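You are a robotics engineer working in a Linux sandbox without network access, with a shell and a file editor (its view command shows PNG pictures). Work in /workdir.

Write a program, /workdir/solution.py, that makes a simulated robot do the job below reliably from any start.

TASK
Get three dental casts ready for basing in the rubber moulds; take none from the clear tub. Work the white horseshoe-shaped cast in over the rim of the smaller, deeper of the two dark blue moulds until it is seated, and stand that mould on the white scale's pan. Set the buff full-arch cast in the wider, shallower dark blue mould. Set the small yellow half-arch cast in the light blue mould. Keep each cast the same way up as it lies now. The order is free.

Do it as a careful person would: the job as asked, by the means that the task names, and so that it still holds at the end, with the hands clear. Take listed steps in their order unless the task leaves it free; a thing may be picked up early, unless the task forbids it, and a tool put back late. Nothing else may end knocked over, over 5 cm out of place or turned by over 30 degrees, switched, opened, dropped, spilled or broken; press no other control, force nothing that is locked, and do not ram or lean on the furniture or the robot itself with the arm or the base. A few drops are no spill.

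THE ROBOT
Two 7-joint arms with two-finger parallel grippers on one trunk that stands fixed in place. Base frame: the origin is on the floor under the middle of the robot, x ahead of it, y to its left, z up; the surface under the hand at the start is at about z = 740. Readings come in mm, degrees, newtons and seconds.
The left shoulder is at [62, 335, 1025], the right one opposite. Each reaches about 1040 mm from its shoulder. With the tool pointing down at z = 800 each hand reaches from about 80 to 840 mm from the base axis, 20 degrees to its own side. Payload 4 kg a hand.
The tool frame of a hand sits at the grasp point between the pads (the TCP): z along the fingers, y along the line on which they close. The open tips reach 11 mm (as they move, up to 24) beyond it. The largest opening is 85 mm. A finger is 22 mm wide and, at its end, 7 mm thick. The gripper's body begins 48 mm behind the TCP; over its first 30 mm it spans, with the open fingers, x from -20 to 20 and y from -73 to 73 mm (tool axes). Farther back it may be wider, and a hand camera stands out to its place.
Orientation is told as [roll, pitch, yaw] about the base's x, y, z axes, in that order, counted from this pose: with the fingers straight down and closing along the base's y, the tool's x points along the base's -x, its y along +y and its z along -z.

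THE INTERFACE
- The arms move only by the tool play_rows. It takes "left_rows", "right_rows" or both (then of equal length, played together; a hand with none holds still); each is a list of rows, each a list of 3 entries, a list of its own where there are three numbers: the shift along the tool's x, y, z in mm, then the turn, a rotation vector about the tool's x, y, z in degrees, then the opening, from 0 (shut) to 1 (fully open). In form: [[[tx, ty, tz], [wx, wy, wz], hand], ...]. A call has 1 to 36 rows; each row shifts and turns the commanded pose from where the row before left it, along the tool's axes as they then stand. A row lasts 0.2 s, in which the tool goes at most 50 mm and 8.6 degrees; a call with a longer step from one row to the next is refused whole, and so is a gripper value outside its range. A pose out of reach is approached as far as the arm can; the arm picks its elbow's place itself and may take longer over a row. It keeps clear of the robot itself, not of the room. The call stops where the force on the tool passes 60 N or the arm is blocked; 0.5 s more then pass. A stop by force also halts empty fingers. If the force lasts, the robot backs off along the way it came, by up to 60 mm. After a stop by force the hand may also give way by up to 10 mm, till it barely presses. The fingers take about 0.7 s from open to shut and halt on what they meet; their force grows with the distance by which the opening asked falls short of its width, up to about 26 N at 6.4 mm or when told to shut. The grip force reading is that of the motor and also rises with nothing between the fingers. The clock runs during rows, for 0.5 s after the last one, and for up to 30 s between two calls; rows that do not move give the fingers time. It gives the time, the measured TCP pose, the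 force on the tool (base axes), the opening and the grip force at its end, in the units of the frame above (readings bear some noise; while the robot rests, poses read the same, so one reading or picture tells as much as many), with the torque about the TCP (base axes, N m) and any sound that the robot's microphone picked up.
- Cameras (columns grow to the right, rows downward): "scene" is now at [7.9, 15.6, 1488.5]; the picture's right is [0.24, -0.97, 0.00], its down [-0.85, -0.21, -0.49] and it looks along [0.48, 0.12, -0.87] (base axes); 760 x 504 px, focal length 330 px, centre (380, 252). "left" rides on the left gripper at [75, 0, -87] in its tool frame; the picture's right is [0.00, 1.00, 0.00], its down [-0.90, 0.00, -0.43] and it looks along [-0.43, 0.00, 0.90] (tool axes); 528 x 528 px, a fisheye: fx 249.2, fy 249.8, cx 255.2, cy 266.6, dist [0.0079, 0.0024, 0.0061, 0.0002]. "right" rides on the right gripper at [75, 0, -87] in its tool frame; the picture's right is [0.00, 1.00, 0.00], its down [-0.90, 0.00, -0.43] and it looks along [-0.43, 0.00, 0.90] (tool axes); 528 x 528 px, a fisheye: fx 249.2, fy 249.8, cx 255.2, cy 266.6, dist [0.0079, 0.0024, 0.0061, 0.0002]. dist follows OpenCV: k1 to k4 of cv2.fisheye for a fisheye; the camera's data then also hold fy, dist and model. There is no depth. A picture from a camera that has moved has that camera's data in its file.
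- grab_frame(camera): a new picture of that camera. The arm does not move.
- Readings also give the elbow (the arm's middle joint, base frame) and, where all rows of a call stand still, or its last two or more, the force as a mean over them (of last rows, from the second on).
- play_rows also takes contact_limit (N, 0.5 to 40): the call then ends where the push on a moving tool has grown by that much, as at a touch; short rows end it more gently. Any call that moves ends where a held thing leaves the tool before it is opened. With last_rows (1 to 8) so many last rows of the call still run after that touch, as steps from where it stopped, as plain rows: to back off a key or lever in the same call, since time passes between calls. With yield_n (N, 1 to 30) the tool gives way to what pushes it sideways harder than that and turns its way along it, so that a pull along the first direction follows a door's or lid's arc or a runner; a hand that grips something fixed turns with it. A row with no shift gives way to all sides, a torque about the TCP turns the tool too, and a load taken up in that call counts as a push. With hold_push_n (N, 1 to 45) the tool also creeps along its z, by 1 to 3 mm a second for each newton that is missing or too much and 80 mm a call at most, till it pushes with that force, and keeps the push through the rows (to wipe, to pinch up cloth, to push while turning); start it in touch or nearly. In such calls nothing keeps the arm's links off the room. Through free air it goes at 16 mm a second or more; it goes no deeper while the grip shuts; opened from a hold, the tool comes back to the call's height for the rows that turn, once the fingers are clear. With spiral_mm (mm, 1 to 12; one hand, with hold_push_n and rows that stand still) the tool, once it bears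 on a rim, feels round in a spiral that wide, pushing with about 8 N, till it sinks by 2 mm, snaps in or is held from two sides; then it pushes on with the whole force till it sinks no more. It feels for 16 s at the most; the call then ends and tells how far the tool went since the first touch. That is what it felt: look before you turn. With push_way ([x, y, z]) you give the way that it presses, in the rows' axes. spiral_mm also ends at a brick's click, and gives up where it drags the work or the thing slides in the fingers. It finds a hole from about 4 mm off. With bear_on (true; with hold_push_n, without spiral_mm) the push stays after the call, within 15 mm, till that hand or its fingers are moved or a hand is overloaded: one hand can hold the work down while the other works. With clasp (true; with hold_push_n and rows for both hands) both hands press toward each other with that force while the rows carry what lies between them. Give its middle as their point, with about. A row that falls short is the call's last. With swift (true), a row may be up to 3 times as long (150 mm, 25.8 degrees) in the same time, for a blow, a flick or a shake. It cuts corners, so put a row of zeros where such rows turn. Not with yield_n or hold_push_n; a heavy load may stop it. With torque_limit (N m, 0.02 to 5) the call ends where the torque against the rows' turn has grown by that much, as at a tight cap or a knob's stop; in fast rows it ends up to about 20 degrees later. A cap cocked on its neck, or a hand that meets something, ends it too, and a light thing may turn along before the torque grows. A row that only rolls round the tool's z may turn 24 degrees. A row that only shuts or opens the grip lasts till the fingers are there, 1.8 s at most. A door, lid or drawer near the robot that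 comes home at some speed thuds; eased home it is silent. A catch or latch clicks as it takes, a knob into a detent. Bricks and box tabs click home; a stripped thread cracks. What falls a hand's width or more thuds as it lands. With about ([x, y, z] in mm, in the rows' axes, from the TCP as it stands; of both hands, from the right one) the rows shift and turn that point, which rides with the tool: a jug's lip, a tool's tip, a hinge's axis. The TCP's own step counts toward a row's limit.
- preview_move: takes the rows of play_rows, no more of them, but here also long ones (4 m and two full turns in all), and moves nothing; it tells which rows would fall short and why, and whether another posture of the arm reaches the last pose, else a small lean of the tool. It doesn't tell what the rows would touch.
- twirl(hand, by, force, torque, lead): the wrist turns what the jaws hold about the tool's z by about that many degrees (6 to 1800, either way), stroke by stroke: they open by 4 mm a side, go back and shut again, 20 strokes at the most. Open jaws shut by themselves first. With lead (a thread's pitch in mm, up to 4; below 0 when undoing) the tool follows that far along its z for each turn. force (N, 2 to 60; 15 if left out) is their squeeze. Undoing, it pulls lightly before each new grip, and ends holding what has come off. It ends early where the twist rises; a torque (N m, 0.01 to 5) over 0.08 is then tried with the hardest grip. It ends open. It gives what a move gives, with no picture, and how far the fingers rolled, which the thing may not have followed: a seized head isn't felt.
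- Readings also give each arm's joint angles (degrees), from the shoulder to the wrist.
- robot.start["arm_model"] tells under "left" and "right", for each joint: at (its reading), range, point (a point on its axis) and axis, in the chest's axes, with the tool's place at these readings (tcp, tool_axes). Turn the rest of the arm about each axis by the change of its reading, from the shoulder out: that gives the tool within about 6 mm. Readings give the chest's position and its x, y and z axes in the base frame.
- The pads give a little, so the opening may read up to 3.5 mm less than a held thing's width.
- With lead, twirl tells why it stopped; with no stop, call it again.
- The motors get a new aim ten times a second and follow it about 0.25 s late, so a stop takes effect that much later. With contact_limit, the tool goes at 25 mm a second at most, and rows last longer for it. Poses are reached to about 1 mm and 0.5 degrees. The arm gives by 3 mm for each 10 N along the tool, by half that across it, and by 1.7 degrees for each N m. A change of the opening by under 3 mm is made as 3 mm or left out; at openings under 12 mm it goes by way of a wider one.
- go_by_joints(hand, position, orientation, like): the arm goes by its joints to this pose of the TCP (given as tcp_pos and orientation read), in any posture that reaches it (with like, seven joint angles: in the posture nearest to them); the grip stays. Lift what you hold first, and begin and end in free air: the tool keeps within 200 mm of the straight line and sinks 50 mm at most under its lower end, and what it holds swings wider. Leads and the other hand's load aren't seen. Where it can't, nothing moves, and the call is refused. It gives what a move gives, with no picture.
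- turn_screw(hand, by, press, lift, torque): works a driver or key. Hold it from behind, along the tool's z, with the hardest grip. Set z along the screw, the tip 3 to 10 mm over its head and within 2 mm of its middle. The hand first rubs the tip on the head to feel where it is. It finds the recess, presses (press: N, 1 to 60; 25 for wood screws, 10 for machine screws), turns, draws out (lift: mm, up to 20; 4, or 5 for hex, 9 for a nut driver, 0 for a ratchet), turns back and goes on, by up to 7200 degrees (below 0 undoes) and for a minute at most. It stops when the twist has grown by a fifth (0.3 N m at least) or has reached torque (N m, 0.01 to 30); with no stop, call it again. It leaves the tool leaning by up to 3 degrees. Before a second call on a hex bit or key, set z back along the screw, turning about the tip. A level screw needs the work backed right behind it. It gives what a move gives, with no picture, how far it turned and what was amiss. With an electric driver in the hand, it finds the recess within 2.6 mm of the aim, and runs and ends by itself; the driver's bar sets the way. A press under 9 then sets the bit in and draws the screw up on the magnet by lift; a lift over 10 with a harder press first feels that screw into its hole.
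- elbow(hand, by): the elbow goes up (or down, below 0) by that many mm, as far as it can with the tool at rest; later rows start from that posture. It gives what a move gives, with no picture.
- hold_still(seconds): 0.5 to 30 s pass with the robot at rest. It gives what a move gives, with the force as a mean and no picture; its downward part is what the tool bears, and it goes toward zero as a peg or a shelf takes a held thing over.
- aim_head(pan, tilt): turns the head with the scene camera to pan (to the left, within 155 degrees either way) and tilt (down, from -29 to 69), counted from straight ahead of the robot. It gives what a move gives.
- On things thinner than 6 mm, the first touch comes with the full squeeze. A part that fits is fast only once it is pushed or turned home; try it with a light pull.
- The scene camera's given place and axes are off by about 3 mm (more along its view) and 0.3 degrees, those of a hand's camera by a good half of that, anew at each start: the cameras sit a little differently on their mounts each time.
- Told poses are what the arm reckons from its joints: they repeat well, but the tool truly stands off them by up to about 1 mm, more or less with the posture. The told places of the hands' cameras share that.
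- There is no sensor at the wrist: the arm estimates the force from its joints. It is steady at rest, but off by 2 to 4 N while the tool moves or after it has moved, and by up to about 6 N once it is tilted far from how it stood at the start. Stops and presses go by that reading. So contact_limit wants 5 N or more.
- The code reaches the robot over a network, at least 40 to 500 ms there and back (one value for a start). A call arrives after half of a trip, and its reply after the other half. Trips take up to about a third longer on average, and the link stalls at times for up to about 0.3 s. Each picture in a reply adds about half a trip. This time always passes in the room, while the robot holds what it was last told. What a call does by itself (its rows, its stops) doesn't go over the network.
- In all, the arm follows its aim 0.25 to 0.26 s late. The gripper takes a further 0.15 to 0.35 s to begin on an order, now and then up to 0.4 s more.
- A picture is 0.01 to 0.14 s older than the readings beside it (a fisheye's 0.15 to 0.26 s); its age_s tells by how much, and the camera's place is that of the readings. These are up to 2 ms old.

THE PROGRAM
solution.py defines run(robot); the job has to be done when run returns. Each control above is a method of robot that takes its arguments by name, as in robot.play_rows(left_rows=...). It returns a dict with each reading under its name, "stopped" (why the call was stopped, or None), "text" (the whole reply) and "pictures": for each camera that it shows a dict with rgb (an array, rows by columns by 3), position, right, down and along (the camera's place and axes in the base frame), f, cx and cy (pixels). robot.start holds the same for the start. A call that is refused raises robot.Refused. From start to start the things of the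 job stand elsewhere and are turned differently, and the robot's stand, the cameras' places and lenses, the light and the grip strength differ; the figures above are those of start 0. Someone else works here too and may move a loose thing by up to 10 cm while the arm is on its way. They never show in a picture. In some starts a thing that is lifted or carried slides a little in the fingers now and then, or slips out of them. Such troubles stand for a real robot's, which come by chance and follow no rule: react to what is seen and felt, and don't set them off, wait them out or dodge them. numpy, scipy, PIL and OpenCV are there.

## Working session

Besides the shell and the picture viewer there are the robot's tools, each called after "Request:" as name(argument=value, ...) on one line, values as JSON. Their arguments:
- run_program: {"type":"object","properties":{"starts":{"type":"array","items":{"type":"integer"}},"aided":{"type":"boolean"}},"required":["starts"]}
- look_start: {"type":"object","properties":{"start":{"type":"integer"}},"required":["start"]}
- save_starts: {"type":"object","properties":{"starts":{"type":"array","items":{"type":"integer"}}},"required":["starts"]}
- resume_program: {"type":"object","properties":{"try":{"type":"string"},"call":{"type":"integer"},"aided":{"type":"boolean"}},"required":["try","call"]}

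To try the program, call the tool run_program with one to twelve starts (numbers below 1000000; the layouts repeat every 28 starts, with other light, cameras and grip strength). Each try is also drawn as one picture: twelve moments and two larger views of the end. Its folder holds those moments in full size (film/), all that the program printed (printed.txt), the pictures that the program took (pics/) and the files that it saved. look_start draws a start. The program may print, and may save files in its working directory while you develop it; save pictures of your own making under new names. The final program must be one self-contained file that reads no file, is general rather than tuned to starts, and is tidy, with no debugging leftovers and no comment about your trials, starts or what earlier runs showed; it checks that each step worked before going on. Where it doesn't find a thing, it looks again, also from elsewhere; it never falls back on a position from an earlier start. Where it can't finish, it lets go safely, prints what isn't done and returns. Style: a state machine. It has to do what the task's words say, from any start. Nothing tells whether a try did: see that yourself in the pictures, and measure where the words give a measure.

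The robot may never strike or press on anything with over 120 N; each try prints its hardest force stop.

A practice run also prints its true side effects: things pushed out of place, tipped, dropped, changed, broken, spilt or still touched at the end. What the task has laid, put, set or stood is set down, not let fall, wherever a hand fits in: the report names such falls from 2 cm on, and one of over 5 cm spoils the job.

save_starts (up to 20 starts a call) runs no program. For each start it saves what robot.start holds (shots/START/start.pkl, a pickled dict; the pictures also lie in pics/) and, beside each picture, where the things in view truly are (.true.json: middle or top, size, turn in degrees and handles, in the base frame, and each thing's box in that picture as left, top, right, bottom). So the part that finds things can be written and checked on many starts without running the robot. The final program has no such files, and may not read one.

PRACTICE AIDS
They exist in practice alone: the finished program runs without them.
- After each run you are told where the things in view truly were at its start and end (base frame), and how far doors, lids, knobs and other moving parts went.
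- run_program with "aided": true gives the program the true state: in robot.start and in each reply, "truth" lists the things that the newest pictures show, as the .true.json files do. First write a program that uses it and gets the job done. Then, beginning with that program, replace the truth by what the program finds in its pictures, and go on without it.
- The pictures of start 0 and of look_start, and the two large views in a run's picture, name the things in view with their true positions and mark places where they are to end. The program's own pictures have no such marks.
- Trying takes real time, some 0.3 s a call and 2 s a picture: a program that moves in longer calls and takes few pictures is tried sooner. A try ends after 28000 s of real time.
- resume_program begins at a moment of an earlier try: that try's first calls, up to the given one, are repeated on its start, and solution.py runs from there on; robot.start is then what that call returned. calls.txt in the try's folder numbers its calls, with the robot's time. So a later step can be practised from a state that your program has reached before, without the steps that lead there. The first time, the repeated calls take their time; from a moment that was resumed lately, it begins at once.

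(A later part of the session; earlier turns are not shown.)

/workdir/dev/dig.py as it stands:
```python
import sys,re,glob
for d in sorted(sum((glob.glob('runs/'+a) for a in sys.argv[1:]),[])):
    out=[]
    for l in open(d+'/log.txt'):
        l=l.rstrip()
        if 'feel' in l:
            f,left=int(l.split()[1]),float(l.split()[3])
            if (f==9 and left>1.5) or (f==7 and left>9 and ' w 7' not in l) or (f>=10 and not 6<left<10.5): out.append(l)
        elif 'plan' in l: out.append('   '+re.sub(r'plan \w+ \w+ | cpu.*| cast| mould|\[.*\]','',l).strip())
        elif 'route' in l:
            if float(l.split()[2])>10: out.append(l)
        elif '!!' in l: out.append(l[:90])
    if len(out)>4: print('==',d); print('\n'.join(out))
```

```bash
cd /workdir && ls runs | tail -30 && cat src/g_job.py
```

```text
036_start291
036_start293
036_start294
036_start295
036_start297
036_start298
037_start295
038_start295
039_start295
040_start295
041_start295
042_start295
043_start295
044_start287
044_start294
044_start298
045_start287
045_start298
046_start280
046_start303
046_start305
046_start306
046_start308
046_start309
046_start311
046_start316
046_start321
046_start323
046_start327
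046_start328

# ---------------------------------------------------------------- the state machine

VIEWPOINTS = {'left': [(470, 270, 950, 0, 0), (680, 330, 930, 0, 20), (730, 90, 930, -20, 25)],
              'right': [(430, -80, 950, 30, 0), (680, -110, 930, 20, 20)]}
VIEW_SHIFTS = [(0, 0, 0, 0, 0), (-45, -50, 0, -25, 0), (-20, 45, -15, 20, 0)]


class Job:
    """Each state is a method that does one step, checks it, and returns the next state."""

    MOST_TRIES, MOST_SETBACKS, MOST_SURVEYS = 12, 20, 26

    def __init__(self, robot):
        self.robot = robot
        self.arms = [Arm(robot, 'left'), Arm(robot, 'right')]
        self.room = Room()
        self.planner = Planner(self.room, self.arms)
        self.count = Counter()
        self.checked = set()    # things seen in their seats from close by
        self.changed = False    # whether anything was handled since the last survey
        self.task = self.move = self.arm = self.grip = None
        self.taken_at = None    # the hand's pose when it closed on its load
        self.first_seen = None  # a photo of the load at that moment, and its pose in it

    def run(self):
        state = self.start
        while state:
            try:
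                state = state()
            except (Setback, self.robot.Refused) as trouble:
                print('Setback:', trouble)
                self.count['setbacks'] += 1
                state = self.recover if self.count['setbacks'] <= self.MOST_SETBACKS + 3 else self.report

    # -- helpers

    def done(self, task):
        return task.thing in self.checked and self.room.in_place(task)

    def travel(self, goal):
        held = (self.grip.thing,) if self.grip else ()
        self.arm.go(*route(self.arm, goal, self.room.terrain(*held), self.grip), step=30 if held else 42)

    def use(self, arm):
        """Makes this the working arm; the other one rests out of its way."""
        if self.arm not in (None, arm):
            self.travel(self.arm.rest)
            if self.arm.contorted():
                self.arm.home()
        self.arm = arm

    def check_load(self):
        if self.arm.lost or self.arm.width < 0.5 * self.grip.width:
            raise Setback(f'the {self.grip.thing.name} is not in the hand')

    def measure_load(self, photo):
        """Follows the load as it slides in the fingers. Gives the photo without it."""
        self.check_load()
        grip, arm = self.grip, self.arm
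        lying, (first_photo, first_pose) = self.room.lying[grip.thing], self.first_seen
        unslid = compose(arm.pose, relative(self.taken_at, first_pose))
        pose, likeness = follow(lying, first_photo, first_pose, photo, unslid)
        score = np.inf
        if likeness < 0.3 + 0.02 * np.linalg.norm(pose[:3] - unslid[:3]):
            pose, score = locate(lying, photo, grip.thing_at(arm.pose), 14, 20, free_height=True)
        if score > 1.5 * lying.least_score:
            grip.local = relative(arm.pose, pose)
        elif score < lying.least_score and abs(arm.width - grip.width) > 4 and self.move.target:
            raise Setback(f'the {grip.thing.name} does not sit well in the hand')
        return photo.without(grip.thing.placed(grip.thing_at(arm.pose)))

    # -- states

    def start(self):
        for arm in reversed(self.arms):
            arm.home()
        return self.survey

    def survey(self):
        """Photographs the bench with all three cameras, each time from a little elsewhere."""
        self.use(None)
        shift = np.array(VIEW_SHIFTS[self.count['surveys'] % len(VIEW_SHIFTS)], float)
        self.count['surveys'] += 1
        self.robot.aim_head(pan=8.0, tilt=52.0)
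        photos = [Photo(self.robot.grab_frame(camera='scene')['pictures']['scene']), self.arms[0].photo()]
        for arm in self.arms:
            self.arm = arm
            for viewpoint in VIEWPOINTS[arm.side]:
                arm.go(viewpoint + shift)
                photos.append(arm.photo())
            arm.go(arm.rest)
        self.arm = None
        self.room.study(photos)
        self.changed = False
        return self.choose

    def choose(self):
        """Picks the next open task and plans a move for it. A cramped one waits: the others may make room."""
        waiting = [task for task in TASKS if not self.done(task) and self.count[task.thing] < self.MOST_TRIES]
        options = []
        for task in waiting:
            if not {task.thing, task.target} <= set(self.room.poses):
                continue
            if task.thing is DEEP and any(other.target is DEEP for other in waiting):
                continue
            if self.room.in_place(task):
                self.task = task
                self.count[task.thing] += 1
                return self.verify
            move = self.planner.plan(task)
            if move:
                options.append((move, task))
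                if move.cost < EASY_COST:
                    break
        if options:
            self.move, self.task = min(options, key=lambda option: option[0].cost)
            self.count[self.task.thing] += 1
            return self.approach
        if waiting and not self.changed:
            self.count['searches'] += 1
            self.room.ruled_out.clear()
        look_again = self.changed or (waiting and self.count['searches'] <= 4)
        return self.survey if look_again and self.count['surveys'] < self.MOST_SURVEYS else self.finish

    def approach(self):
        """Hovers over the thing and measures it, till the hand stands where the plan wants it."""
        for _ in range(6):
            grip = self.move.grip
            self.use(grip.arm)
            self.arm.set_opening(grip.hold.opening)
            expected, lying = self.room.poses[grip.thing], self.room.lying[grip.thing]
            self.travel(grip.hover_for(expected))
            if not self.room.spot(grip.thing, self.arm.photo()):
                self.room.ruled_out.append((grip.thing, expected))
                raise Setback(f'the {grip.thing.name} is not where it was seen')
            offset = relative(expected, self.room.poses[grip.thing])
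            slack = 16 if self.room.props(grip.thing) or lying.roll else 8
            if np.hypot(*offset[:2]) < slack and abs(offset[3]) < slack and self.room.lying[grip.thing] is lying:
                return self.grasp
            if self.room.in_place(self.task):
                return self.verify
            self.move = self.planner.plan(self.task, self.arm)
            if not self.move:
                break
        raise Setback('found no steady way to the next grip')

    def grasp(self):
        """Closes on the thing, notes how it sits in the fingers, and lifts it."""
        grip, arm, room = self.move.grip, self.arm, self.room
        thing, hold, lying = grip.thing, grip.hold, room.lying[grip.thing]
        hand, props = grip.hand_for(room.poses[thing]), room.props(thing)
        hollow = thing is DEEP and not room.riders(DEEP)
        self.changed = True
        arm.go(raised(hand, HOVER), raised(hand, HOVER - 5 if props else lying.height - hold.low + 6), step=15)
        if arm.feel(hand, 9) < 3.5 or props:
            arm.set_opening(hold.width - 10 if hollow else 0)
        if arm.opening == hold.opening or arm.width < (6 if props else hold.width - 12):
            arm.set_opening(hold.opening)
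            arm.go(raised(hand, HOVER), step=15)
            raise Setback(f'the fingers find no hold on the {thing.name}')
        self.grip, self.taken_at, grip.width = grip, arm.pose, arm.width
        self.checked.discard(thing)
        photo = arm.photo()
        pose, score = locate(lying, photo, room.poses[thing], 10, 20)
        pose = pose if score > 1.5 * lying.least_score else room.poses[thing]
        grip.local, self.first_seen = relative(arm.pose, pose), (photo, pose)
        arm.go(raised(arm.pose, HOVER), step=12)
        self.check_load()
        for base in set(props) & set(MOULDS):
            photo = arm.photo()
            standing, lifted = (locate(base, photo, raised(room.poses[base], z), 10, 15)[1] for z in (0, HOVER))
            if lifted > max(standing, base.least_score):
                raise Setback(f'the {base.name} comes up with the {thing.name}')
        return self.carry if self.move.release is None else self.turn_over

    def turn_over(self):
        """Swings an overturned cast about its length, so that it settles on its base when it is let go."""
        thing, release = self.grip.thing, self.move.release
        self.travel(raised(release, HOVER))
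        self.arm.feel(raised(release, -14), 7)
        self.check_load()
        self.arm.set_opening(Arm.FULL)
        self.let_go(np.array([*release[:2], BENCH, release[3]]))
        self.stand_over(thing)
        return self.refind

    def refind(self):
        """Finds the thing again under the hand, before the next move is planned."""
        thing = self.move.grip.thing
        self.room.lying[thing] = thing
        if not self.room.spot(thing, self.arm.photo()):
            raise Setback(f'the {thing.name} is not where the hand left it')
        return self.choose

    def carry(self):
        """Brings the load next to its target, measures both in one photo, and lines them up."""
        grip, arm, target = self.grip, self.arm, self.move.target
        for _ in range(5):
            over = raised(grip.hand_for(self.move.seat), BENCH + HOVER - self.move.seat[2])
            if target is None:
                self.travel(over)
                self.measure_load(arm.photo())
                return self.lower
            expected = self.room.poses[target]
            if target is SCALE:
                self.travel(over)
                self.room.spot(target, self.measure_load(arm.photo()))
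            elif not any(self.sight(target, raised(over, lift)) for lift in (0, 60)):
                raise Setback(f'the {target.name} is not where it was seen')
            seats = [seat._replace(cost=seat.cost + abs(wrap(seat.pose[3] - self.move.seat[3])) / 10)
                     for seat in seats_of(self.task, self.room.poses[target])]
            self.move = best_seat(grip, target, seats, self.room.terrain(grip.thing, target), 80.0)
            if not self.move.grip:
                break
            if gap(expected, self.room.poses[target]) < 20:
                return self.lower
        raise Setback(f'this grip cannot set the {grip.thing.name} in place')

    def sight(self, mould, over):
        """Measures the mould from a pose in which the camera sees it past the load."""
        grip, terrain, options = self.grip, self.room.terrain(self.grip.thing), []
        for back, swerve, lift in itertools.product((95, 65, 30, 0), range(-90, 91, 15), (0, 25, 50)):
            pose = raised(over, lift)
            pose[:2] = self.room.poses[mould][:2] - back * unit(over[3] + swerve)
            cost = (95 - back) / 30 + abs(swerve) / 35 + lift / 8 + self.arm.strain(pose) / 2
            cost += terrain.clash(grip.points(pose)) + 2 * terrain.hazard(grip.thing.hull(grip.thing_at(pose)))
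            options.append((cost, pose))
        self.travel(min(options, key=lambda option: option[0])[1])
        return self.room.spot(mould, self.measure_load(self.arm.photo()))

    def lower(self):
        """Sets the load down by touch and lets go."""
        grip, arm, target, seat = self.grip, self.arm, self.move.target, self.move.seat
        retries = self.count['aims', grip]
        if retries > 1:
            seat = compose(seat, [*(2.5 * unit(120 * retries)), 0, 0])
        clear = 12.0 + (target.height - target.floor if target else 10)
        if target in MOULDS:
            self.travel(raised(grip.hand_for(seat), max(clear, 32)))
            photo, expected = arm.photo(), self.room.poses[target]
            pose, score = locate(target, self.measure_load(photo), expected, 12, 15)
            outlined = score > 0.8 * target.least_score
            if not (gap(pose, expected) < 5 if outlined else shows_through(target, photo, expected)):
                return self.again(f'the {target.name} does not stay in place')
        hand, lowest = grip.hand_for(seat), grip.lowest(target)
        arm.go(raised(hand, max(clear, 24)), raised(hand, clear - 4), step=10)
        short = arm.feel(raised(hand, lowest), 7) + min(lowest, 0)
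        self.check_load()
        if target and short > (8 if target is SCALE else 5):
            arm.go(raised(hand, clear + 8), step=12)
            return self.again(f'the {grip.thing.name} meets something before its seat')
        self.let_go(seat)
        return self.verify if target else self.refind

    def again(self, why):
        self.count['aims', self.grip] += 1
        if self.count['aims', self.grip] > 4:
            raise Setback(why)
        return self.carry

    def let_go(self, pose):
        grip, self.grip = self.grip, None
        self.arm.set_opening(max(self.arm.width, grip.hold.width) + 8)
        self.room.shift(grip.thing, pose)
        self.arm.go(raised(self.arm.pose, HOVER), step=10)

    def verify(self):
        """Looks from close by whether the thing sits in its seat."""
        task, room = self.task, self.room
        if self.arm is None or gap(self.arm.pose, room.poses[task.thing]) > 60:
            self.stand_over(task.thing)
        photo = self.arm.photo()
        room.spot(task.target, photo)
        if not room.spot(task.thing, photo):
            raise Setback(f'the {task.thing.name} is not seen where it was set')
        if not room.in_place(task):
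            return self.choose
        if task.thing is WHITE:
            return self.press
        self.checked.add(task.thing)
        return self.choose

    def stand_over(self, thing):
        pose, terrain = self.room.poses[thing], self.room.terrain()
        options = []
        for arm, heading, tilt in itertools.product(self.arms, range(-90, 91, 30), TILTS):
            hand = np.array([*pose[:2], pose[2] + 80, heading, tilt])
            options.append((tilt / 20 + arm.strain(hand) + terrain.clash(hand_at(hand, arm.opening)), arm, hand))
        _, arm, hand = min(options, key=lambda option: option[0])
        self.use(arm)
        self.travel(hand)

    def press(self):
        """Presses the white cast home with the finger tips, on both rows of molars and on the front teeth."""
        room, seated = self.room, True
        seat = np.array([*seats_of(self.task, room.poses[DEEP])[0].pose[:3], room.poses[WHITE][3]])
        terrain = room.terrain(DEEP)
        self.changed = True
        for hold in PRESSES:
            grips = [Grip(arm, WHITE, hold, flip, tilt) for arm in self.arms for flip in (0, 180) for tilt in TILTS]
            grip = min(grips, key=lambda grip: grip.tilt / 10 + 5 * (grip.arm is not self.arm)
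                       + abs(wrap(grip.hand_for(seat)[3] - self.arm.pose[3])) / 180
                       + standing_cost(grip.arm, grip.hand_for(seat), hold.opening, terrain, np.inf))
            hand = grip.hand_for(seat)
            self.use(grip.arm)
            self.arm.set_opening(hold.opening)
            self.travel(raised(hand, 22))
            for force in (10, 25):
                proud = self.arm.feel(raised(hand, -8), force) - 8
                if proud < 2.5:
                    break
            seated = seated and -5 < proud < 2.5
            self.arm.go(raised(hand, 22), step=10)
        self.arm.go(raised(hand, HOVER), step=15)
        if not seated:
            self.count[WHITE] += 2
            raise Setback('the white cast is not seated')
        self.checked.add(WHITE)
        return self.choose

    def recover(self):
        """Sets down whatever is held, lifts the hand clear, and starts over from a new look at the bench."""
        arm, grip = self.arm, self.grip
        self.changed = True
        if self.move and self.move.grip:
            self.planner.distrust(self.move.grip)
        self.move = None
        if grip:
            arm.play(arm.still(5))
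        if grip and arm.width > 2:
            if self.taken_at is not None:
                spot, self.taken_at = self.taken_at, None
                self.travel(raised(spot, HOVER))
            arm.feel(raised(arm.pose, BENCH - 12 - grip.thing_at(arm.pose)[2]), 7)
            self.let_go(grip.thing_at(arm.pose))
        elif arm:
            self.grip = None
            arm.play(arm.rows([raised(arm.pose, max(BENCH + 90 - arm.tcp[2], 0))], 15))
        if arm and (arm.contorted() or arm.strain(arm.pose) == np.inf or self.room.clutter is None):
            safe = raised(arm.pose, max(950 - arm.tcp[2], 0))
            safe[0] = min(safe[0], 620)
            arm.play(arm.rows([raised(arm.pose, 40), safe], 30))
            arm.home()
            self.arm = None
        return self.survey if self.count['setbacks'] <= self.MOST_SETBACKS else self.finish

    def finish(self):
        self.use(None)
        return self.report

    def report(self):
        undone = [task for task in TASKS if not self.done(task)]
        for task in undone:
            print(f'Not done: the {task.thing.name} is not set in place on the {task.target.name}.')
        if not undone:
            print('Done: the three casts are in their moulds, and the deep mould stands on the scale.')


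def run(robot):
    Job(robot).run()
```

```bash
cd /workdir && cat src/e_arm.py src/f_plan.py
```

```text
# ---------------------------------------------------------------- moving

class Setback(Exception):
    """A step did not work out."""


REAR_BOXES = [((-38, 38), (-45, 45), (-150, -80)),    # the gripper's base
              ((38, 96), (-14, 14), (-114, -82)),     # the hand camera
              ((-45, 78), (-47, 47), (-190, -150)),   # the wrist's vision module
              ((-50, 50), (-50, 50), (-360, -190))]   # the wrist


@functools.lru_cache(None)
def hand_points(opening):
    return np.vstack([box_points(box, 11) for box in hand_boxes(opening)] + [box_points(box, 30) for box in REAR_BOXES])


def hand_at(pose, opening):
    """Points that fill the hand at this pose."""
    return pose[:3] + hand_points(round(opening)) @ tool_axes(*pose[3:]).T


def excess(value, limit, unit_size):
    return (max(value - limit, 0.0) / unit_size) ** 2


class Arm:
    UPPER, FORE, HAND = 420.8, 314.4, 310.0
    LEVEL = np.diag([-1.0, 1.0, -1.0])
    FULL = 85.0

    def __init__(self, robot, side):
        self.robot, self.side = robot, side
        self.sign = 1 if side == 'left' else -1
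        self.shoulder = np.array([60.0, 330.0 * self.sign, 1025.0])
        self.rest = np.array([340.0, 470.0 * self.sign, 1000.0, 26.5 * self.sign, 0.0])
        self.opening = self.FULL
        self.lost = False       # whether the load has left the fingers since they last moved
        self.read(robot.start)

    def read(self, reply):
        self.tcp = np.array(reply[self.side + '_tcp_pos'], float)
        self.axes = Rotation.from_euler('xyz', reply[self.side + '_orientation'], degrees=True).as_matrix() @ self.LEVEL
        self.width = float(reply[self.side + '_grip_width'])
        self.joints = reply[self.side + '_joint angles']
        self.pose = np.array([*self.tcp, bearing(self.axes[:, 1]) + 90, np.degrees(np.arcsin(self.axes[2, 0]))])

    def strain(self, pose):
        """What this pose costs the arm with its elbow up: infinite out of reach, at a joint limit or a singularity."""
        axes = tool_axes(*pose[3:])
        wrist = pose[:3] - self.HAND * axes[:, 2] - self.shoulder
        span = np.linalg.norm(wrist)
        if not 250 < span < 727:
            return np.inf
        lift = np.arcsin(wrist[2] / span) + np.arccos((self.UPPER ** 2 + span ** 2 - self.FORE ** 2)
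                                                      / (2 * self.UPPER * span))
        out = wrist[:2] / np.hypot(*wrist[:2])
        forearm = (wrist - self.UPPER * np.array([*(np.cos(lift) * out), np.sin(lift)])) / self.FORE
        fx, fy, fz = forearm @ axes
        bend = np.degrees(np.arccos(np.clip(fz, -1, 1)))
        spin = abs(np.degrees(np.arctan2(fy, fx)))
        twist = np.degrees(np.arccos(np.clip([-out[1], out[0], 0] @ axes @ [fy, -fx, 0] / np.hypot(fx, fy), -1, 1)))
        if not 12 < bend < 112 or spin > 166 or twist > 105:
            return np.inf
        across = -self.sign * pose[1]
        return (excess(span, 695, 14) + excess(-bend, -32, 7) + excess(spin, 115, 22) + excess(twist, 55, 20)
                + excess(across, 240, 30))

    def facing(self, pose):
        """The pose with its heading counted so that the wrist never turns through its stop."""
        azimuth = bearing(pose[:2] - self.shoulder[:2])
        return np.array([*pose[:3], azimuth + wrap(pose[3] - azimuth), pose[4]])

    def between(self, poses, mm, degrees):
        """Evenly spaced poses along straight legs, without the first."""
        steps = []
        for a, b in zip(poses, poses[1:]):
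            a, b = self.facing(a), self.facing(b)
            count = int(max(np.linalg.norm(b[:3] - a[:3]) / mm, np.linalg.norm(b[3:] - a[3:]) / degrees)) + 1
            steps += list(np.linspace(a, b, count + 1)[1:])
        return steps

    def play(self, rows, **limits):
        for first in range(0, len(rows), 36):
            reply = self.robot.play_rows(**{self.side + '_rows': rows[first:first + 36]}, **limits)
            self.read(reply)
            if reply['stopped']:
                self.lost |= 'left the tool' in reply['stopped'] and self.opening == 0
                return reply['stopped']
        return None

    def still(self, count):
        return [[[0.0] * 3, [0.0] * 3, self.opening / self.FULL] for _ in range(count)]

    def rows(self, poses, step):
        rows, tcp, axes = [], self.tcp, self.axes
        for pose in self.between([self.pose, *poses], step, 7.5):
            turned = tool_axes(*pose[3:])
            rotation = Rotation.from_matrix(axes.T @ turned).as_rotvec(degrees=True)
            rows.append([((pose[:3] - tcp) @ axes).tolist(), rotation.tolist(), self.opening / self.FULL])
            tcp, axes = pose[:3], turned
        return rows

    def go(self, *poses, step=40.0):
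        """Moves through the poses in free air and comes to rest at the last."""
        stopped = self.play(self.rows(poses, step) + self.still(1))
        if stopped and self.opening > 0 and 'left the tool' in stopped:
            stopped = self.play(self.rows(poses[-1:], step) + self.still(1))
        if stopped:
            raise Setback(f'the {self.side} arm was stopped: {stopped}')
        if np.linalg.norm(self.tcp - poses[-1][:3]) > 12 or abs(wrap(self.pose[3] - poses[-1][3])) > 6:
            raise Setback(f'the {self.side} arm fell short of its goal')

    def feel(self, pose, force):
        """Moves slowly toward the pose till something pushes back. Gives how far above it the hand ended."""
        self.play(self.rows([pose], 4.0), contact_limit=force)
        return self.tcp[2] - pose[2]

    def set_opening(self, opening):
        self.opening, self.lost = min(opening, self.FULL), False
        self.play(self.still(2))

    def contorted(self):
        return self.joints[1] < 0 or self.joints[5] < 5 or abs(self.joints[2]) > 100 or abs(self.joints[4]) > 120

    def home(self):
        """Goes to the rest pose by the joints, which also restores the elbow-up posture."""
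        orientation = Rotation.from_matrix(tool_axes(*self.rest[3:]) @ self.LEVEL).as_euler('xyz', degrees=True)
        self.read(self.robot.go_by_joints(hand=self.side, position=self.rest[:3].tolist(),
                                          orientation=orientation.tolist(), like=[-self.rest[3], 15, 0, 100, 0, 65, 0]))

    def photo(self):
        return Photo(self.robot.grab_frame(camera=self.side)['pictures'][self.side], self)


# ---------------------------------------------------------------- planning

HOVER = 45.0
PAD = 22.0
TILTS = (0, 10, 18, 25, 30, 35, 40)
LONGEST_FALL = 17.0
REGRIP_COST, EASY_COST, GRAZE_COST, HOPELESS_COST = 6.0, 15.0, 20.0, 150.0


class Grip:
    """How a thing sits in a hand: its pose in a level frame at the TCP that faces along the hand's heading."""

    def __init__(self, arm, thing, hold, flip, tilt):
        self.arm, self.thing, self.hold, self.tilt, self.width = arm, thing, hold, tilt, hold.width
        cos, sin = unit(abs(tilt))
        reach = tip_reach(hold.width)
        self.tip_depth = reach * cos + PAD / 2 * sin
        low = max(hold.low - 4 * sin, 2.0)
        rise = hold.touch - low
        behind = rise * sin / cos
        ahead = min(rise * cos / max(sin, 1e-6), PAD / cos - behind)
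        contact = np.copysign(1, tilt) * (reach * sin - PAD / 2 * cos + (ahead - behind) / 2)
        yaw = -(hold.direction + 90 + flip)
        self.local = np.array([*([contact, 0] - turn(hold[:2], yaw)), -low - self.tip_depth, yaw])

    def hand_for(self, pose):
        heading = pose[3] - self.local[3]
        return np.array([*(pose[:2] - turn(self.local[:2], heading)), pose[2] - self.local[2], heading, self.tilt])

    def hover_for(self, pose):
        """Where the hand looks at the thing before it takes it: never leaning back, which spoils the view."""
        hand = raised(self.hand_for(pose), HOVER)
        return np.array([*hand[:4], max(self.tilt, 0)])

    def thing_at(self, hand):
        return compose(hand, self.local)

    def lowest(self, target):
        """How far above its seat the thing is when the finger tips have come down to the target's rim."""
        rim = target.rim - target.floor + 1 if target in MOULDS else -8.0
        return rim + self.local[2] + self.tip_depth

    def fall(self, target):
        return max(self.lowest(target), 0.0)

    def points(self, hand):
        return np.vstack([hand_at(hand, self.hold.width), self.thing.placed(self.thing_at(hand))])


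# A move: a grip that sets its thing on a seat, or one that swings it over and lets go at a pose of the hand.
Move = namedtuple('Move', 'cost grip target seat release', defaults=(None,))


def seats_of(task, target_pose):
    return [seat._replace(pose=compose(target_pose, np.insert(seat.pose, 2, task.target.floor))) for seat in task.seats]


def standing_cost(arm, hand, opening, terrain, bound):
    """The cost of working at this pose and of hovering over it; infinite once it passes the bound."""
    cost = max(arm.strain(hand), arm.strain(raised(hand, HOVER)))
    if cost < bound:
        cost += max(terrain.clash(hand_at(pose, opening)) for pose in (hand, raised(hand, HOVER)))
    return cost if cost < bound else np.inf


def best_seat(grip, target, seats, terrain, bound):
    best = Move(bound, None, target, None)
    for pose, cost, barred in seats:
        if grip.hold is not barred:
            hand = raised(grip.hand_for(pose), grip.fall(target))
            cost += standing_cost(grip.arm, hand, grip.hold.width + 10, terrain, best.cost - cost)
            best = Move(cost, grip, target, pose) if cost < best.cost else best
    return best


class Planner:
    """Chooses the arm, the hold and the seat for each move."""

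    def __init__(self, room, arms):
        self.room, self.arms = room, arms
        self.misses = Counter()     # how often each hold and each tilt has failed
        self.favourite = None       # the arm that already stands at the thing
        self.spots = {}             # where on the bench there is room to set each thing down

    def grips(self, thing):
        lying = self.room.lying[thing]
        holds = lying.holds + (lying.high_holds if lying.roll and self.room.props(thing) else [])
        for tilt, hold, arm, flip in itertools.product(TILTS, holds, self.arms, (0, 180)):
            if tilt <= hold.steepest:
                lean = (tilt / 20) ** 2 + 0.5 * (tilt > 0) + excess(tilt, 33, 3)
                doubt = 2 * (self.misses[hold] + self.misses[thing, arm, tilt])
                yield hold.cost + lean + doubt + 0.5 * (arm.sign < 0), Grip(arm, thing, hold, flip, tilt)

    def distrust(self, grip):
        self.misses.update([grip.hold, (grip.thing, grip.arm, grip.tilt)])

    def detour(self, arm, hand):
        """The cost of leaving the pose in which a hand already stands at the thing."""
        if self.favourite is None:
            return 0.0
        return 2.0 * (arm is not self.favourite) + min(abs(wrap(hand[3] - self.favourite.pose[3])) / 20, 1.5)

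    def best_move(self, thing, start, target, seats, terrains, bound):
        """The cheapest way for one hand to take the thing at `start` and set it on one of the seats."""
        best = Move(bound, None, target, None)
        for cost, grip in self.grips(thing):
            hand = grip.hand_for(start)
            cost += (grip.fall(target) / 10) ** 2 + self.detour(grip.arm, hand)
            if cost >= best.cost or grip.fall(target) > LONGEST_FALL:
                continue
            cost += standing_cost(grip.arm, hand, grip.hold.opening, terrains[0], best.cost - cost)
            if cost < best.cost:
                move = best_seat(grip, target, seats, terrains[1], best.cost - cost)
                if move.grip:
                    best = move._replace(cost=cost + move.cost)
        return best

    def righting(self, thing, start, terrain, bound):
        """The cheapest way to take an overturned cast by its ends and roll it back as far as the wrist can."""
        roll, hold = self.room.lying[thing].roll, self.room.lying[thing].holds[0]
        steepest, height = (80, 35) if roll > 170 else (65, 22)
        best = Move(bound, None, None, None)
        for arm, flip, tilt in itertools.product(self.arms, (0, 180), (-45, -35, -25, 0, 18, 30)):
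            grip = Grip(arm, thing, hold, flip, tilt)
            hand = grip.hand_for(start)
            swung = np.clip(tilt + np.sign(unit(hand[3] - start[3])[0]) * (roll - 25), -35, steepest)
            left = roll - abs(swung - tilt)
            if left > min(63, roll - 50):
                continue
            cost = abs(tilt) / 30 + excess(left, 50, 8) + 2 * self.misses[thing, arm, tilt] + self.detour(arm, hand)
            cost += arm.strain(grip.hover_for(start))
            cost += standing_cost(arm, hand, hold.opening, terrain, best.cost - cost)
            for spot, heading in itertools.product(self.spots[thing], range(-180, 180, 30)):
                release = np.array([*spot, BENCH + height, heading, swung])
                total = cost + gap(spot, start) / 200
                if total < best.cost:
                    total += standing_cost(arm, release, hold.opening, terrain, best.cost - total)
                    best = Move(total, grip, None, None, release) if total < best.cost else best
        return best

    def plan(self, task, favourite=None):
        """The next move toward the task: straight to the target, or first by way of a clear place on the bench."""
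        room, thing, target = self.room, task.thing, task.target
        self.favourite = favourite
        self.spots = {shape: room.free_spots(shape, self.arms, 4) for shape in (thing, target) if shape.holds}
        props = room.props(thing)
        terrains = room.terrain(thing, *props), room.terrain(thing, target)

        def last_move(poses, bound):
            if room.lying[thing].roll:
                return self.righting(thing, poses[thing], terrains[0], bound)
            return self.best_move(thing, poses[thing], target, seats_of(task, poses[target]), terrains, bound)

        best = Move(HOPELESS_COST, None, None, None) if props else last_move(room.poses, HOPELESS_COST)
        for moved in (thing,) if props else self.spots:
            if best.cost < REGRIP_COST + 3:
                break
            around = room.terrain(moved, *props), room.terrain(moved)
            for spot, yaw in itertools.product(self.spots[moved], range(-180, 180, 30)):
                stop = np.array([*spot, BENCH, yaw])
                first = self.best_move(moved, room.poses[moved], None, [Seat(stop, REGRIP_COST)], around, best.cost)
                if first.grip:
                    second = first._replace(cost=0) if props else last_move({**room.poses, moved: stop},
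                                                                            best.cost - first.cost)
                    if second.grip:
                        best = first._replace(cost=first.cost + second.cost)
        return best if best.grip else None


def route(arm, goal, terrain, grip=None):
    """Waypoints to the goal, clear of the clutter; a load goes over the bare bench where it can."""
    start, goal = arm.facing(arm.pose), arm.facing(goal)
    aside = turn(unit(bearing(goal - start)), 90)
    base = min(start[2], goal[2])
    ways = []
    for lift, detour in itertools.product((0, 20, 45, 70, 105), (0, 70, -70, 140, -140)):
        first, last = raised(start, max(base + lift - start[2], 0)), raised(goal, max(base + lift - goal[2], 0))
        via = (first + last) / 2 + [*(detour * aside), 0, 0, 0]
        if grip:
            ways.append((lift / 12 + abs(detour) / 70, [first, via, last, goal]))
        else:
            cost = abs(lift - min(70, 0.4 * gap(start, goal))) / 30 + abs(detour) / 50
            upright, low = via * [1, 1, 1, 1, 0], raised(via, base + lift - via[2])
            for extra, middle in ((0, via), (0.5, upright), (1, low)):
                ways.append((cost + extra, [first, middle, last, goal]))
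    best, best_cost = None, np.inf
    for cost, way in sorted(ways, key=lambda way: way[0]):
        if cost >= best_cost:
            break
        poses = arm.between([start, *way], 18, 12)
        cost += max(arm.strain(pose) for pose in poses[2:])
        if grip:
            cost += 0.4 * sum(terrain.hazard(grip.thing.hull(grip.thing_at(pose))) for pose in poses)
        if cost < best_cost:
            clashes = [terrain.clash(grip.points(pose) if grip else hand_at(pose, arm.opening)) for pose in poses]
            cost += max(clashes) + sum(max(clash - GRAZE_COST, 0) for clash in clashes) / 3
        if cost < best_cost:
            best, best_cost = way, cost
    if best is None:
        raise Setback(f'the {arm.side} arm has no way to its goal')
    return best
```

```bash
cd /workdir && python3 dev/dig.py '046_start309' | cut -c1-220 | head -70; echo ------; python3 dev/dig.py '046_start321' | cut -c1-220 | head -50; ls runs/046_start309
```

```text
== runs/046_start309
   yellow: left tilt 0 dir 0/2 cost 1.3 -> light blue
   buff: left tilt 10 dir 22/13 cost 1.0 -> wide
   white: left tilt 10 dir 90/2 cost 11.2 -> None
  !! Setback('the left arm was stopped: stopped in row 5 (left hand): the held thing left 
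   white: left tilt 0 dir 0/14 cost 1.4 -> deep
  !! Setback('the left arm was stopped: stopped in row 5 (left hand): the held thing left 
   white: left tilt 0 dir 0/14 cost 55.0 -> deep
    route clash 52.04 via [642.8, 264.2, 862.6, 53.9, -0.2] goal [547.8, 162.2, 818.2, -3.4, 0.0]
   deep: left tilt 25 dir 90/10 cost 2.1 -> scale
------
== runs/046_start321
   yellow: left tilt 10 dir 0/2 cost 5.0 -> light blue
  !! Setback('the left arm was stopped: stopped in row 19 (left hand): the held thing left
   yellow: left tilt 18 dir 98/2 cost 60.2 -> light blue
   buff: left tilt 30 dir 22/13 cost 53.8 -> wide
   white: left tilt 0 dir 0/14 cost 1.4 -> deep
   yellow: left tilt 18 dir 98/2 cost 60.2 -> light blue
   buff: left tilt 30 dir 22/13 cost 53.8 -> wide
   deep: right tilt 0 dir 90/10 cost 0.5 -> scale
   yellow: left tilt 18 dir 98/2 cost 60.2 -> light blue
   buff: left tilt 30 dir 22/13 cost 53.8 -> wide
    route clash 48.96 via [589.6, 279.4, 910.5, 21.7, 15.0] goal [838.8, 90.0, 819.7, 16.8, 30.0]
    route clash 49.26 via [773.1, 30.2, 839.4, -15.4, 30.1] goal [711.0, -31.1, 820.4, -47.2, 30.0]
   yellow: left tilt 18 dir 98/2 cost 60.2 -> light blue
calls.txt
film
film.png
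log.pkl.gz
log.txt
pics
printed.txt
solution.py
```

```bash
cd /workdir && cat src/d_bench.py
```

```text
class Chart:
    """Several photos fused into one plan of the bench, to pick out places worth a closer comparison."""

    MIDDLE, HALF, DENSITY = (640.0, 120.0), 520.0, 0.5

    def __init__(self, photos, z, strip=slice(None)):
        self.patches = [Patch(photo, self.MIDDLE, z, self.HALF, self.DENSITY) for photo in photos]
        self.on_bench = np.zeros_like(self.patches[0].clear)
        self.on_bench[:, strip] = 1
        self.grid = self.patches[0]
        self.blue = self.fuse(lambda patch: patch.cue('blue').clip(0, 1))
        self.yellow = self.fuse(lambda patch: patch.cue('yellow').clip(0, 1))
        self.light = self.fuse(self.brightness)
        self.detail = self.fuse(self.corners)

    @classmethod
    def cells(cls, points):
        """The (column, row) of the plan for each point."""
        cells = (np.asarray(points)[..., :2] - cls.MIDDLE + cls.HALF) * cls.DENSITY
        return cells.round().astype(np.int32).clip(0, int(2 * cls.HALF * cls.DENSITY) - 1)

    @classmethod
    def fill_disc(cls, plan, middle, radius, value):
        return cv2.circle(plan, cls.cells(middle).tolist(), int(radius * cls.DENSITY), value, -1)

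    def fuse(self, measure):
        weights = [patch.weight ** 2 for patch in self.patches]
        return sum(measure(patch) * w for patch, w in zip(self.patches, weights)) / (sum(weights) + 1e-3)

    @staticmethod
    def brightness(patch):
        light = patch.rgb.mean(2)
        return light / np.percentile(light[patch.weight >= 0.3 * patch.weight.max()], 65)

    @staticmethod
    def corners(patch):
        """Strong where the shading changes in every direction, as on teeth, and not along lines."""
        light = np.log(patch.rgb.mean(2))
        light = np.clip(patch.mean(light, 1.5) - patch.mean(light, 6), -0.15, 0.15)
        return np.sqrt(cv2.cornerMinEigenVal(light, 9).clip(0))

    @staticmethod
    def green(patch):
        r, g, b = cv2.split(patch.blur(patch.rgb, 2))
        tint = np.log(g / np.sqrt(r * b))
        return (tint - patch.mean(tint, 40)).clip(0, 0.06) * patch.cue('ink').clip(0, 1)

    def peaks(self, field, spread, floor, count):
        field, found = self.grid.blur((field * self.on_bench).astype(np.float32), spread), []
        while len(found) < count:
            _, value, _, where = cv2.minMaxLoc(field)
            if value <= floor:
                break
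            found.append(self.grid.corner + np.array(where) / self.DENSITY)
            cv2.circle(field, where, int(45 * self.DENSITY), 0, -1)
        return found

    def spots(self, shape):
        if shape.cue == 'blue':
            return self.peaks(self.blue, 20, 0.15, 10)
        if shape.cue == 'yellow':
            return self.peaks(self.yellow, 14, 0.2, 10)
        marked = np.maximum(np.maximum(self.yellow, self.blue), self.light < 0.5)
        plain = 1 - cv2.dilate(marked.astype(np.float32), np.ones((5, 5)))
        if shape is SCALE:
            return self.peaks(self.fuse(self.green) * plain, 14, 0.001, 6)
        return self.peaks(self.detail * plain, 16, 0.0, 10)


class Terrain:
    """Heights over the bench, also widened by two margins, and the cost of running points into them."""

    MARGINS = ((0, 40.0), (6, 6.0), (14, 1.5))
    # The bench lamp: left of this y and above this z it leans out from the wall, by up to so much.
    LAMP_SIDE, LAMP_LOW, LAMP_REACH = 245.0, 955.0, 162.0

    def __init__(self, heights, edge, wall):
        discs = [cv2.getStructuringElement(cv2.MORPH_ELLIPSE, (2 * int(mm * Chart.DENSITY) + 1,) * 2)
                 for mm, _ in self.MARGINS]
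        self.layers = np.dstack([cv2.dilate(heights, disc) for disc in discs]) + BENCH
        self.weights = np.array([weight for _, weight in self.MARGINS])
        self.edge, self.wall = edge, wall

    def under(self, points):
        columns, rows = Chart.cells(points).T
        return self.layers[rows, columns]

    def hazard(self, points):
        """How bad a place this is for a load to fall: 0 over the bare bench, 1 over other things, more at the edge."""
        brink = np.clip((self.edge + 40 - points[:, 0].mean()) / 12, 0, 8)
        return float((self.under(points)[:, 1] > BENCH).any() + brink)

    def clash(self, points):
        tops = self.under(points)
        depth = np.clip((tops - points[:, 2:] + 2) / 10, 0, 1) * (tops > BENCH)
        x, y, z = points.T
        lamp = (y > self.LAMP_SIDE) & (x > self.wall - np.minimum(0.75 * (z - self.LAMP_LOW), self.LAMP_REACH))
        return float(self.weights @ (depth.max(0) + 0.02 * depth.sum(0))) + 100.0 * lamp.any()


class Room:
    """What is known of the bench: the poses of the job's things and the clutter around them."""

    TUB_RADIUS, TUB_HEIGHT = 88.0, 70.0
    CROWDED_SIDE = 470.0    # left of this y stand boxes and tools, so a fit there has to be the more convincing

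    def __init__(self):
        self.poses = {}
        self.lying = {shape: shape for shape in (SCALE, *MOULDS, *CASTS)}   # which way up each was last seen
        self.ruled_out = []
        self.tub = self.clutter = self.strip = None
        self.plain = None       # where the bench shows nothing but things that have been found

    def study(self, photos):
        """Finds the clutter, and every thing of the job that the photos show."""
        self.strip = self.find_strip(Chart(photos, BENCH))
        self.tub = self.find_tub(Chart(photos, BENCH + 40, self.strip))
        self.clutter = self.carve(photos)
        self.clutter[:, :self.strip.start + 3] = 0
        self.clutter[:, self.strip.stop:] = 1000
        if self.tub is not None:
            Chart.fill_disc(self.clutter, self.tub, self.TUB_RADIUS, self.TUB_HEIGHT)
        chart, known = Chart(photos, BENCH + 15, self.strip), self.poses
        seated = {task.thing: relative(known[task.target], known[task.thing]) for task in TASKS if self.in_place(task)}
        self.poses, self.lying = {}, {shape: shape for shape in self.lying}
        for group in ((SCALE,), MOULDS, CASTS):
            for task in TASKS:
                if task.thing in group and task.target in MOULDS and task.target in self.poses:
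                    if self.spot_inside(task.thing, task.target, photos) and task.thing in seated:
                        self.poses[task.thing] = compose(self.poses[task.target], seated[task.thing])
            fits = [(shape, *fit) for shape in group if shape not in self.poses
                    for fit in self.candidates(shape, photos, chart, known.get(shape))]
            for shape, lying, pose, _ in sorted(fits, key=lambda fit: -fit[-1]):
                if shape not in self.poses and self.vacant(shape, pose):
                    self.poses[shape], self.lying[shape] = pose, lying
            if SCALE in known:      # what is set on the scale may hide its display
                self.poses.setdefault(SCALE, known[SCALE])
        for cast in [cast for cast in CASTS if cast in self.poses and not self.well_fitted(cast)]:
            self.spot_leaning(cast, photos, self.props(cast))
        for cast in [cast for cast in CASTS if cast not in self.poses]:
            self.spot_leaning(cast, photos, MOULDS)
        self.plain = (chart.grid.blur(chart.detail, 6) < 0.03).astype(np.uint8)
        for shape in set(self.poses) - {SCALE}:
            Chart.fill_disc(self.plain, self.poses[shape], shape.radius + 20, 1)

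    def candidates(self, shape, photos, chart, last_seen=None):
        """Where the thing may be: how it lies there, its pose, and a merit that favours the right way up."""
        spots = chart.spots(shape) + ([] if last_seen is None else [last_seen[:2]])
        fits = []
        for spot, lying in itertools.product(itertools.filterfalse(self.in_tub, spots), (shape, *shape.tumbles)):
            pose, score = identify(lying, photos, [*spot, self.footing(shape, spot), 0.0])
            merit = score / shape.least_score - max(pose[1] - self.CROWDED_SIDE, 0) / 150
            wrong = any(shape is thing and gap(pose, where) < 20 for thing, where in self.ruled_out)
            needed = 1.0 if lying is shape and last_seen is not None and agree(pose, last_seen) else SURE
            if merit > needed and not wrong and not self.in_tub(pose):
                fits.append((lying, pose, merit + 0.35 * (lying is shape)))
        return fits

    def spot(self, shape, photo):
        """Measures a thing in a close photo, also if it has been moved a little. Tells whether it was there."""
        for base in MOULDS:
            if self.lying[shape] is base.perch:
                return self.spot(base, photo)
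        inside = shape is WHITE and DEEP in self.props(WHITE) and self.spot_inside(WHITE, DEEP, [photo])
        found = (inside and legibility(WHITE, photo, self.poses[WHITE]) >= 0) or self.spot_around(shape, photo)
        if shape not in CASTS or (found and self.well_fitted(shape)):
            return found
        return self.spot_leaning(shape, [photo], self.props(shape)) or found

    def well_fitted(self, cast):
        """Whether the model that fits this cast can be trusted: a large cast that leans on a rim has none."""
        seated = any(task.thing is cast and self.in_place(task) for task in TASKS)
        return seated or cast is YELLOW or self.lying[cast].roll > 0

    def spot_around(self, shape, photo):
        """Fits a thing at its known place, or else nearby. Tells whether it was there."""
        guess = self.poses[shape]
        lying, pose, score = recognise(shape, photo, [*guess[:2], self.footing(shape, guess), 0.0], 16)
        if score < SURE * shape.least_score:
            fits = [fit for fit in self.candidates(shape, [photo], Chart([photo], BENCH + 15, self.strip), guess)
                    if self.vacant(shape, fit[1]) and gap(fit[1], guess) < 135]
            if fits:
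                _, rough, _ = max(fits, key=lambda fit: fit[-1])
                lying, pose, score = recognise(shape, photo, [*rough[:2], self.footing(shape, rough), 0.0], 10)
            elif not agree(pose, guess):
                return False
        if score > shape.least_score:
            self.shift(shape, pose, lying)
        return score > shape.least_score

    def spot_leaning(self, cast, photos, bases):
        """Finds a cast that leans on one of these moulds by the rim that it hides. Tells whether it does."""
        taken = [lying for other, lying in self.lying.items() if other is not cast]
        for base in bases:
            if base in MOULDS and base in self.poses and base.perch not in taken:
                pose = self.poses[base]
                views = [overhang(base, photo, pose) for photo in best_views(base, photos, pose)[:2]]
                views = [view for view in views if view is not None]
                if views:
                    middle, outer = np.mean(views, 0)
                    self.shift(cast, compose(pose, [*middle, 0, bearing(outer)]), base.perch)
                    return True
        return False

    def spot_inside(self, cast, base, photos):
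        """Measures a cast against the blue of its mould. Tells whether it was there."""
        for photo in best_views(base, photos, self.poses[base])[:2]:
            frame, _ = locate(base, photo, self.poses[base], 10, 5)
            mouth = base.placed(frame, at_height(0.88 * base.outline, base.rim))
            pose, score = locate(cast.silhouette, photo.within(mouth), raised(frame, base.floor), 16)
            if score > cast.silhouette.least_score:
                self.shift(cast, compose(self.poses[base], relative(frame, pose)))
                return True
        return False

    def shift(self, shape, pose, lying=None):
        """Notes a thing's new pose and how it lies; what stands in or on it goes along."""
        for rider in self.riders(shape):
            self.poses[rider] = compose(pose, relative(self.poses[shape], self.poses[rider]))
        self.poses[shape], self.lying[shape] = pose, lying or shape

    def riders(self, shape):
        direct = [task.thing for task in TASKS if task.target is shape and self.in_place(task)]
        direct += [cast for cast, lying in self.lying.items() if lying is shape.perch]
        return direct + [rider for thing in direct for rider in self.riders(thing)]

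    def in_place(self, task):
        if not {task.thing, task.target} <= set(self.poses) or self.lying[task.thing] is not task.thing:
            return False
        pose, base = self.poses[task.thing], self.poses[task.target]
        level = abs(pose[2] - base[2] - task.target.floor) < 2
        return level and task.target.spans(base, task.target.bed, task.thing.hull(pose))

    def props(self, shape):
        """The moulds, or the scale, that this thing lies partly in or on."""
        points = self.lying[shape].hull(self.poses[shape])
        bases = (SCALE,) + (MOULDS if shape in CASTS else ())
        return tuple(base for base in bases if base in self.poses
                     and any(base.spans(self.poses[base], 0.96 * base.outline, [point]) for point in points))

    def in_tub(self, point):
        return self.tub is not None and gap(point, self.tub) < self.TUB_RADIUS

    def vacant(self, shape, pose):
        group = MOULDS if shape in MOULDS else CASTS if shape in CASTS else ()
        return all(gap(pose, self.poses[other]) > 30 for other in group if other is not shape and other in self.poses)

    def footing(self, shape, point):
        """The height at which this thing would stand at that place."""
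        z = BENCH
        for base in () if shape is SCALE else (SCALE,) + (MOULDS if shape in CASTS else ()):
            if base in self.poses and base.spans(self.poses[base], base.outline, [point]):
                z = max(z, self.poses[base][2] + base.floor)
        return z

    @staticmethod
    def find_tub(chart):
        """The tub is the one heap of yellow scraps with something light blue among them."""
        cyan = chart.fuse(lambda patch: patch.cue('cyan').clip(0, 1))
        yellow, cyan = chart.grid.blur(chart.yellow, 35), chart.grid.blur(cyan, 35)
        heap = chart.peaks(yellow * ((cyan > 0.08 * yellow) & (cyan < 0.8 * yellow)), 10, 0.25, 1)
        return heap[0] if heap else None

    @staticmethod
    def find_strip(chart):
        """The plan's columns from the bench's front edge to the wall: both are long, straight steps in brightness."""
        (near, right), (middle, left), (far, _) = Chart.cells([(180, -250), (640, 420), (1080, 0)])
        light = cv2.medianBlur(np.log(chart.light[right:left] + 0.05).astype(np.float32), 5)
        rise = np.median(light[:, 6:] - light[:, :-6], axis=0)
        return slice(near + 3 + int(rise[near:middle].argmax()), middle + 3 + int(rise[middle:far].argmin()))

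    @staticmethod
    def carve(photos):
        """A cell counts as filled up to the height at which all photos still show something dark and not blue."""
        heights = np.zeros((int(Chart.HALF * Chart.DENSITY),) * 2, np.float32)
        grounded = None
        for z in (18, 30, 42, 54, 66, 80, 95, 115, 135):
            dark, seen = 0.0, 0.0
            for photo in photos:
                patch = Patch(photo, Chart.MIDDLE, BENCH + z - 7, Chart.HALF, Chart.DENSITY / 2)
                red, blue, top = patch.rgb[..., 0], patch.rgb[..., 2], patch.rgb.max(2)
                around = cv2.medianBlur(top.astype(np.uint8), 45)
                dark += ((top < 0.66 * around) & (blue - red < 0.35 * blue + 6)) * patch.clear
                seen += patch.clear
            grounded = dark > 0.45 * seen if grounded is None else grounded
            filled = cv2.medianBlur((grounded & (dark > 0.81 * seen) & (seen >= 2)).astype(np.uint8), 3)
            for contour in cv2.findContours(filled, cv2.RETR_EXTERNAL, cv2.CHAIN_APPROX_SIMPLE)[0]:
                if 6 < cv2.contourArea(contour):
                    cv2.fillPoly(heights, [cv2.convexHull(contour) if z > 42 else contour], z)
        return cv2.resize(heights, None, fx=2, fy=2, interpolation=cv2.INTER_NEAREST)

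    def heights(self, *left_out):
        heights = self.clutter.copy()
        for shape, pose in self.poses.items():
            if shape is not SCALE:
                near = Chart.fill_disc(np.zeros_like(heights), pose, shape.radius, 1)
                heights[(near > 0) & (heights < 45)] = 0
        left_out += tuple(rider for shape in left_out if shape is not SCALE for rider in self.riders(shape))
        for shape, pose in self.poses.items():
            if shape not in left_out:
                hull = self.lying[shape].hull(pose)
                cover = cv2.fillConvexPoly(np.zeros_like(heights), cv2.convexHull(Chart.cells(hull)), 1)
                heights = np.maximum(heights, cover * np.float32(hull[:, 2].max() - BENCH))
        return heights

    def terrain(self, *left_out):
        edge, wall = Chart.MIDDLE[0] - Chart.HALF + np.array([self.strip.start, self.strip.stop]) / Chart.DENSITY
        return Terrain(self.heights(*left_out), edge, wall)

    def free_spots(self, thing, arms, count):
        """Clear places on the bench to set a thing down for a new grip, best first."""
        bare = self.plain & (self.heights(thing) == 0)
        bare[:, :self.strip.start] = 0
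        clearance = cv2.distanceTransform(bare, cv2.DIST_L2, 5) / Chart.DENSITY
        ranked = []
        for point in itertools.product(range(360, 700, 20), range(-160, 340, 20)):
            column, row = Chart.cells(point)
            if clearance[row, column] > thing.radius + 20:
                reach = max(gap(point, arm.shoulder) for arm in arms)
                ranked.append((min(clearance[row, column], 100) - 0.25 * abs(reach - 660), point))
        spots = []
        for _, point in sorted(ranked, reverse=True):
            if all(gap(point, spot) > 70 for spot in spots):
                spots.append(point)
        return spots[:count]
```

View /workdir/runs/046_start321/film.png

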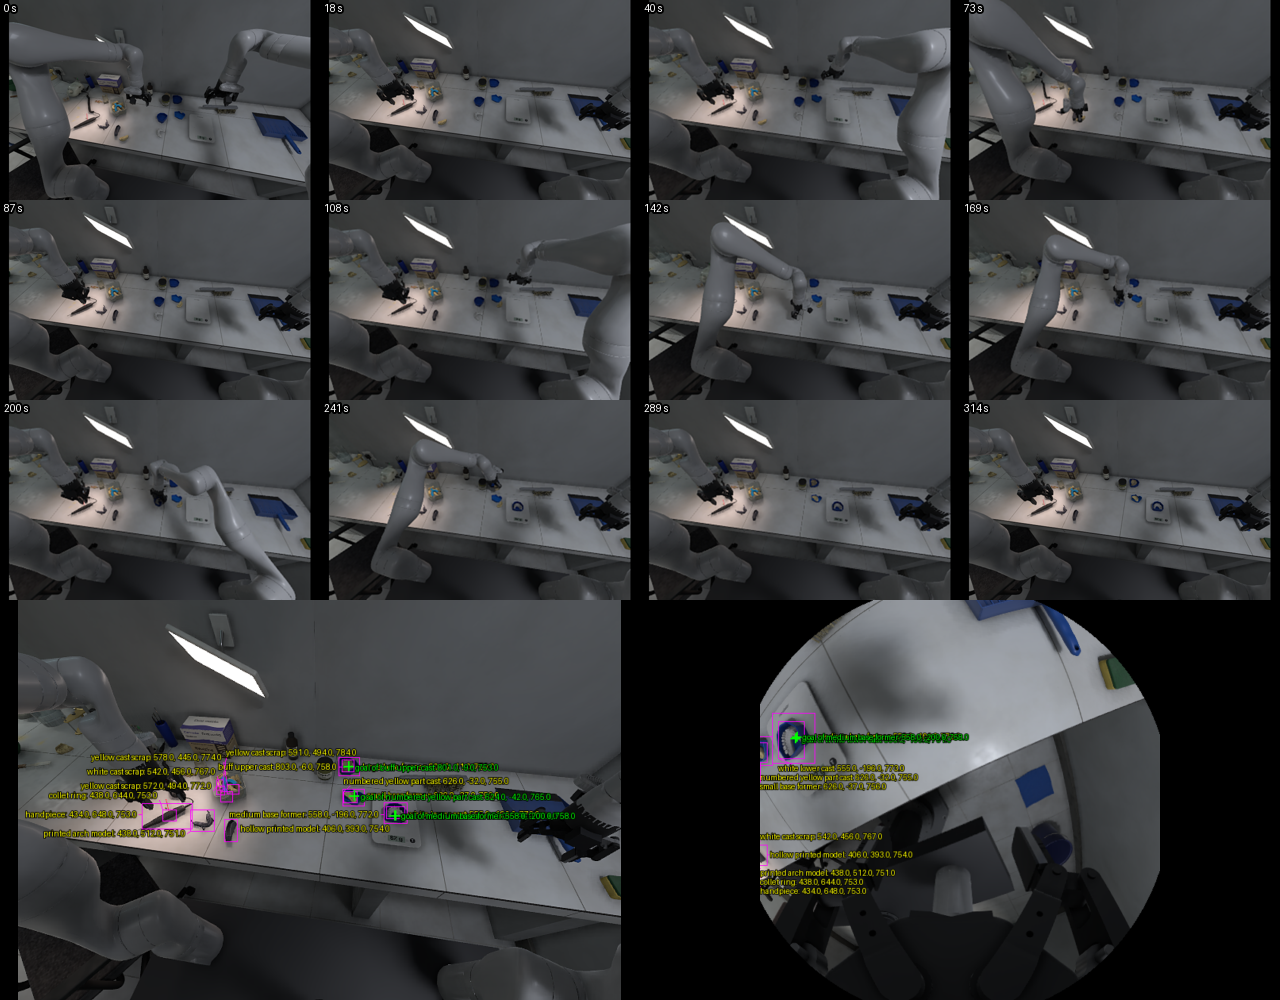

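```bash
cd /workdir && cat dev/t40.py | head -50
```

```text
import sys,pickle,gzip
sys.path.insert(0,'dev')
from main import *
def load(run,k=0):
    L=pickle.load(gzip.open(f'runs/{run}/log.pkl.gz'))
    S=[e for e in L if e[0]=='survey'][k]
    ph=[]
    for pic,bits in S[1]:
        p=Photo(pic); p.clear=(np.unpackbits(bits)[:p.clear.size].reshape(p.clear.shape)*255).astype(np.uint8); ph.append(p)
    room=Room(); room.study(ph); return room,ph
if __name__=='__main__':
    room,ph=load('033_start209')
    T=room.terrain(BUFF); print(T.edge,T.wall,{s.name:p.round() for s,p in room.poses.items()})
    pose=np.array([834.1, 92.1, 819.7, 16.4, 30.0])
    for pz in (pose,raised(pose,-45)):
        P=hand_at(pz,74); tops=T.under(P); hit=(tops[:,0]>P[:,2]-2)&(tops[:,0]>BENCH)
        print(T.clash(P),np.c_[P[hit],tops[hit,0]].round())
    ch=Chart(ph,BENCH+15); rgb=sum(p.rgb*(p.weight**2)[...,None] for p in ch.patches)/(sum(p.weight**2 for p in ch.patches)[...,None]+1e-3)
    h=cv2.applyColorMap((room.heights().clip(0,135)*1.88).astype(np.uint8),cv2.COLORMAP_JET)
    cv2.imwrite('view/a.png',np.hstack([np.rot90(x[::-1],1) for x in (rgb[...,::-1].astype(np.uint8),h)]))
```

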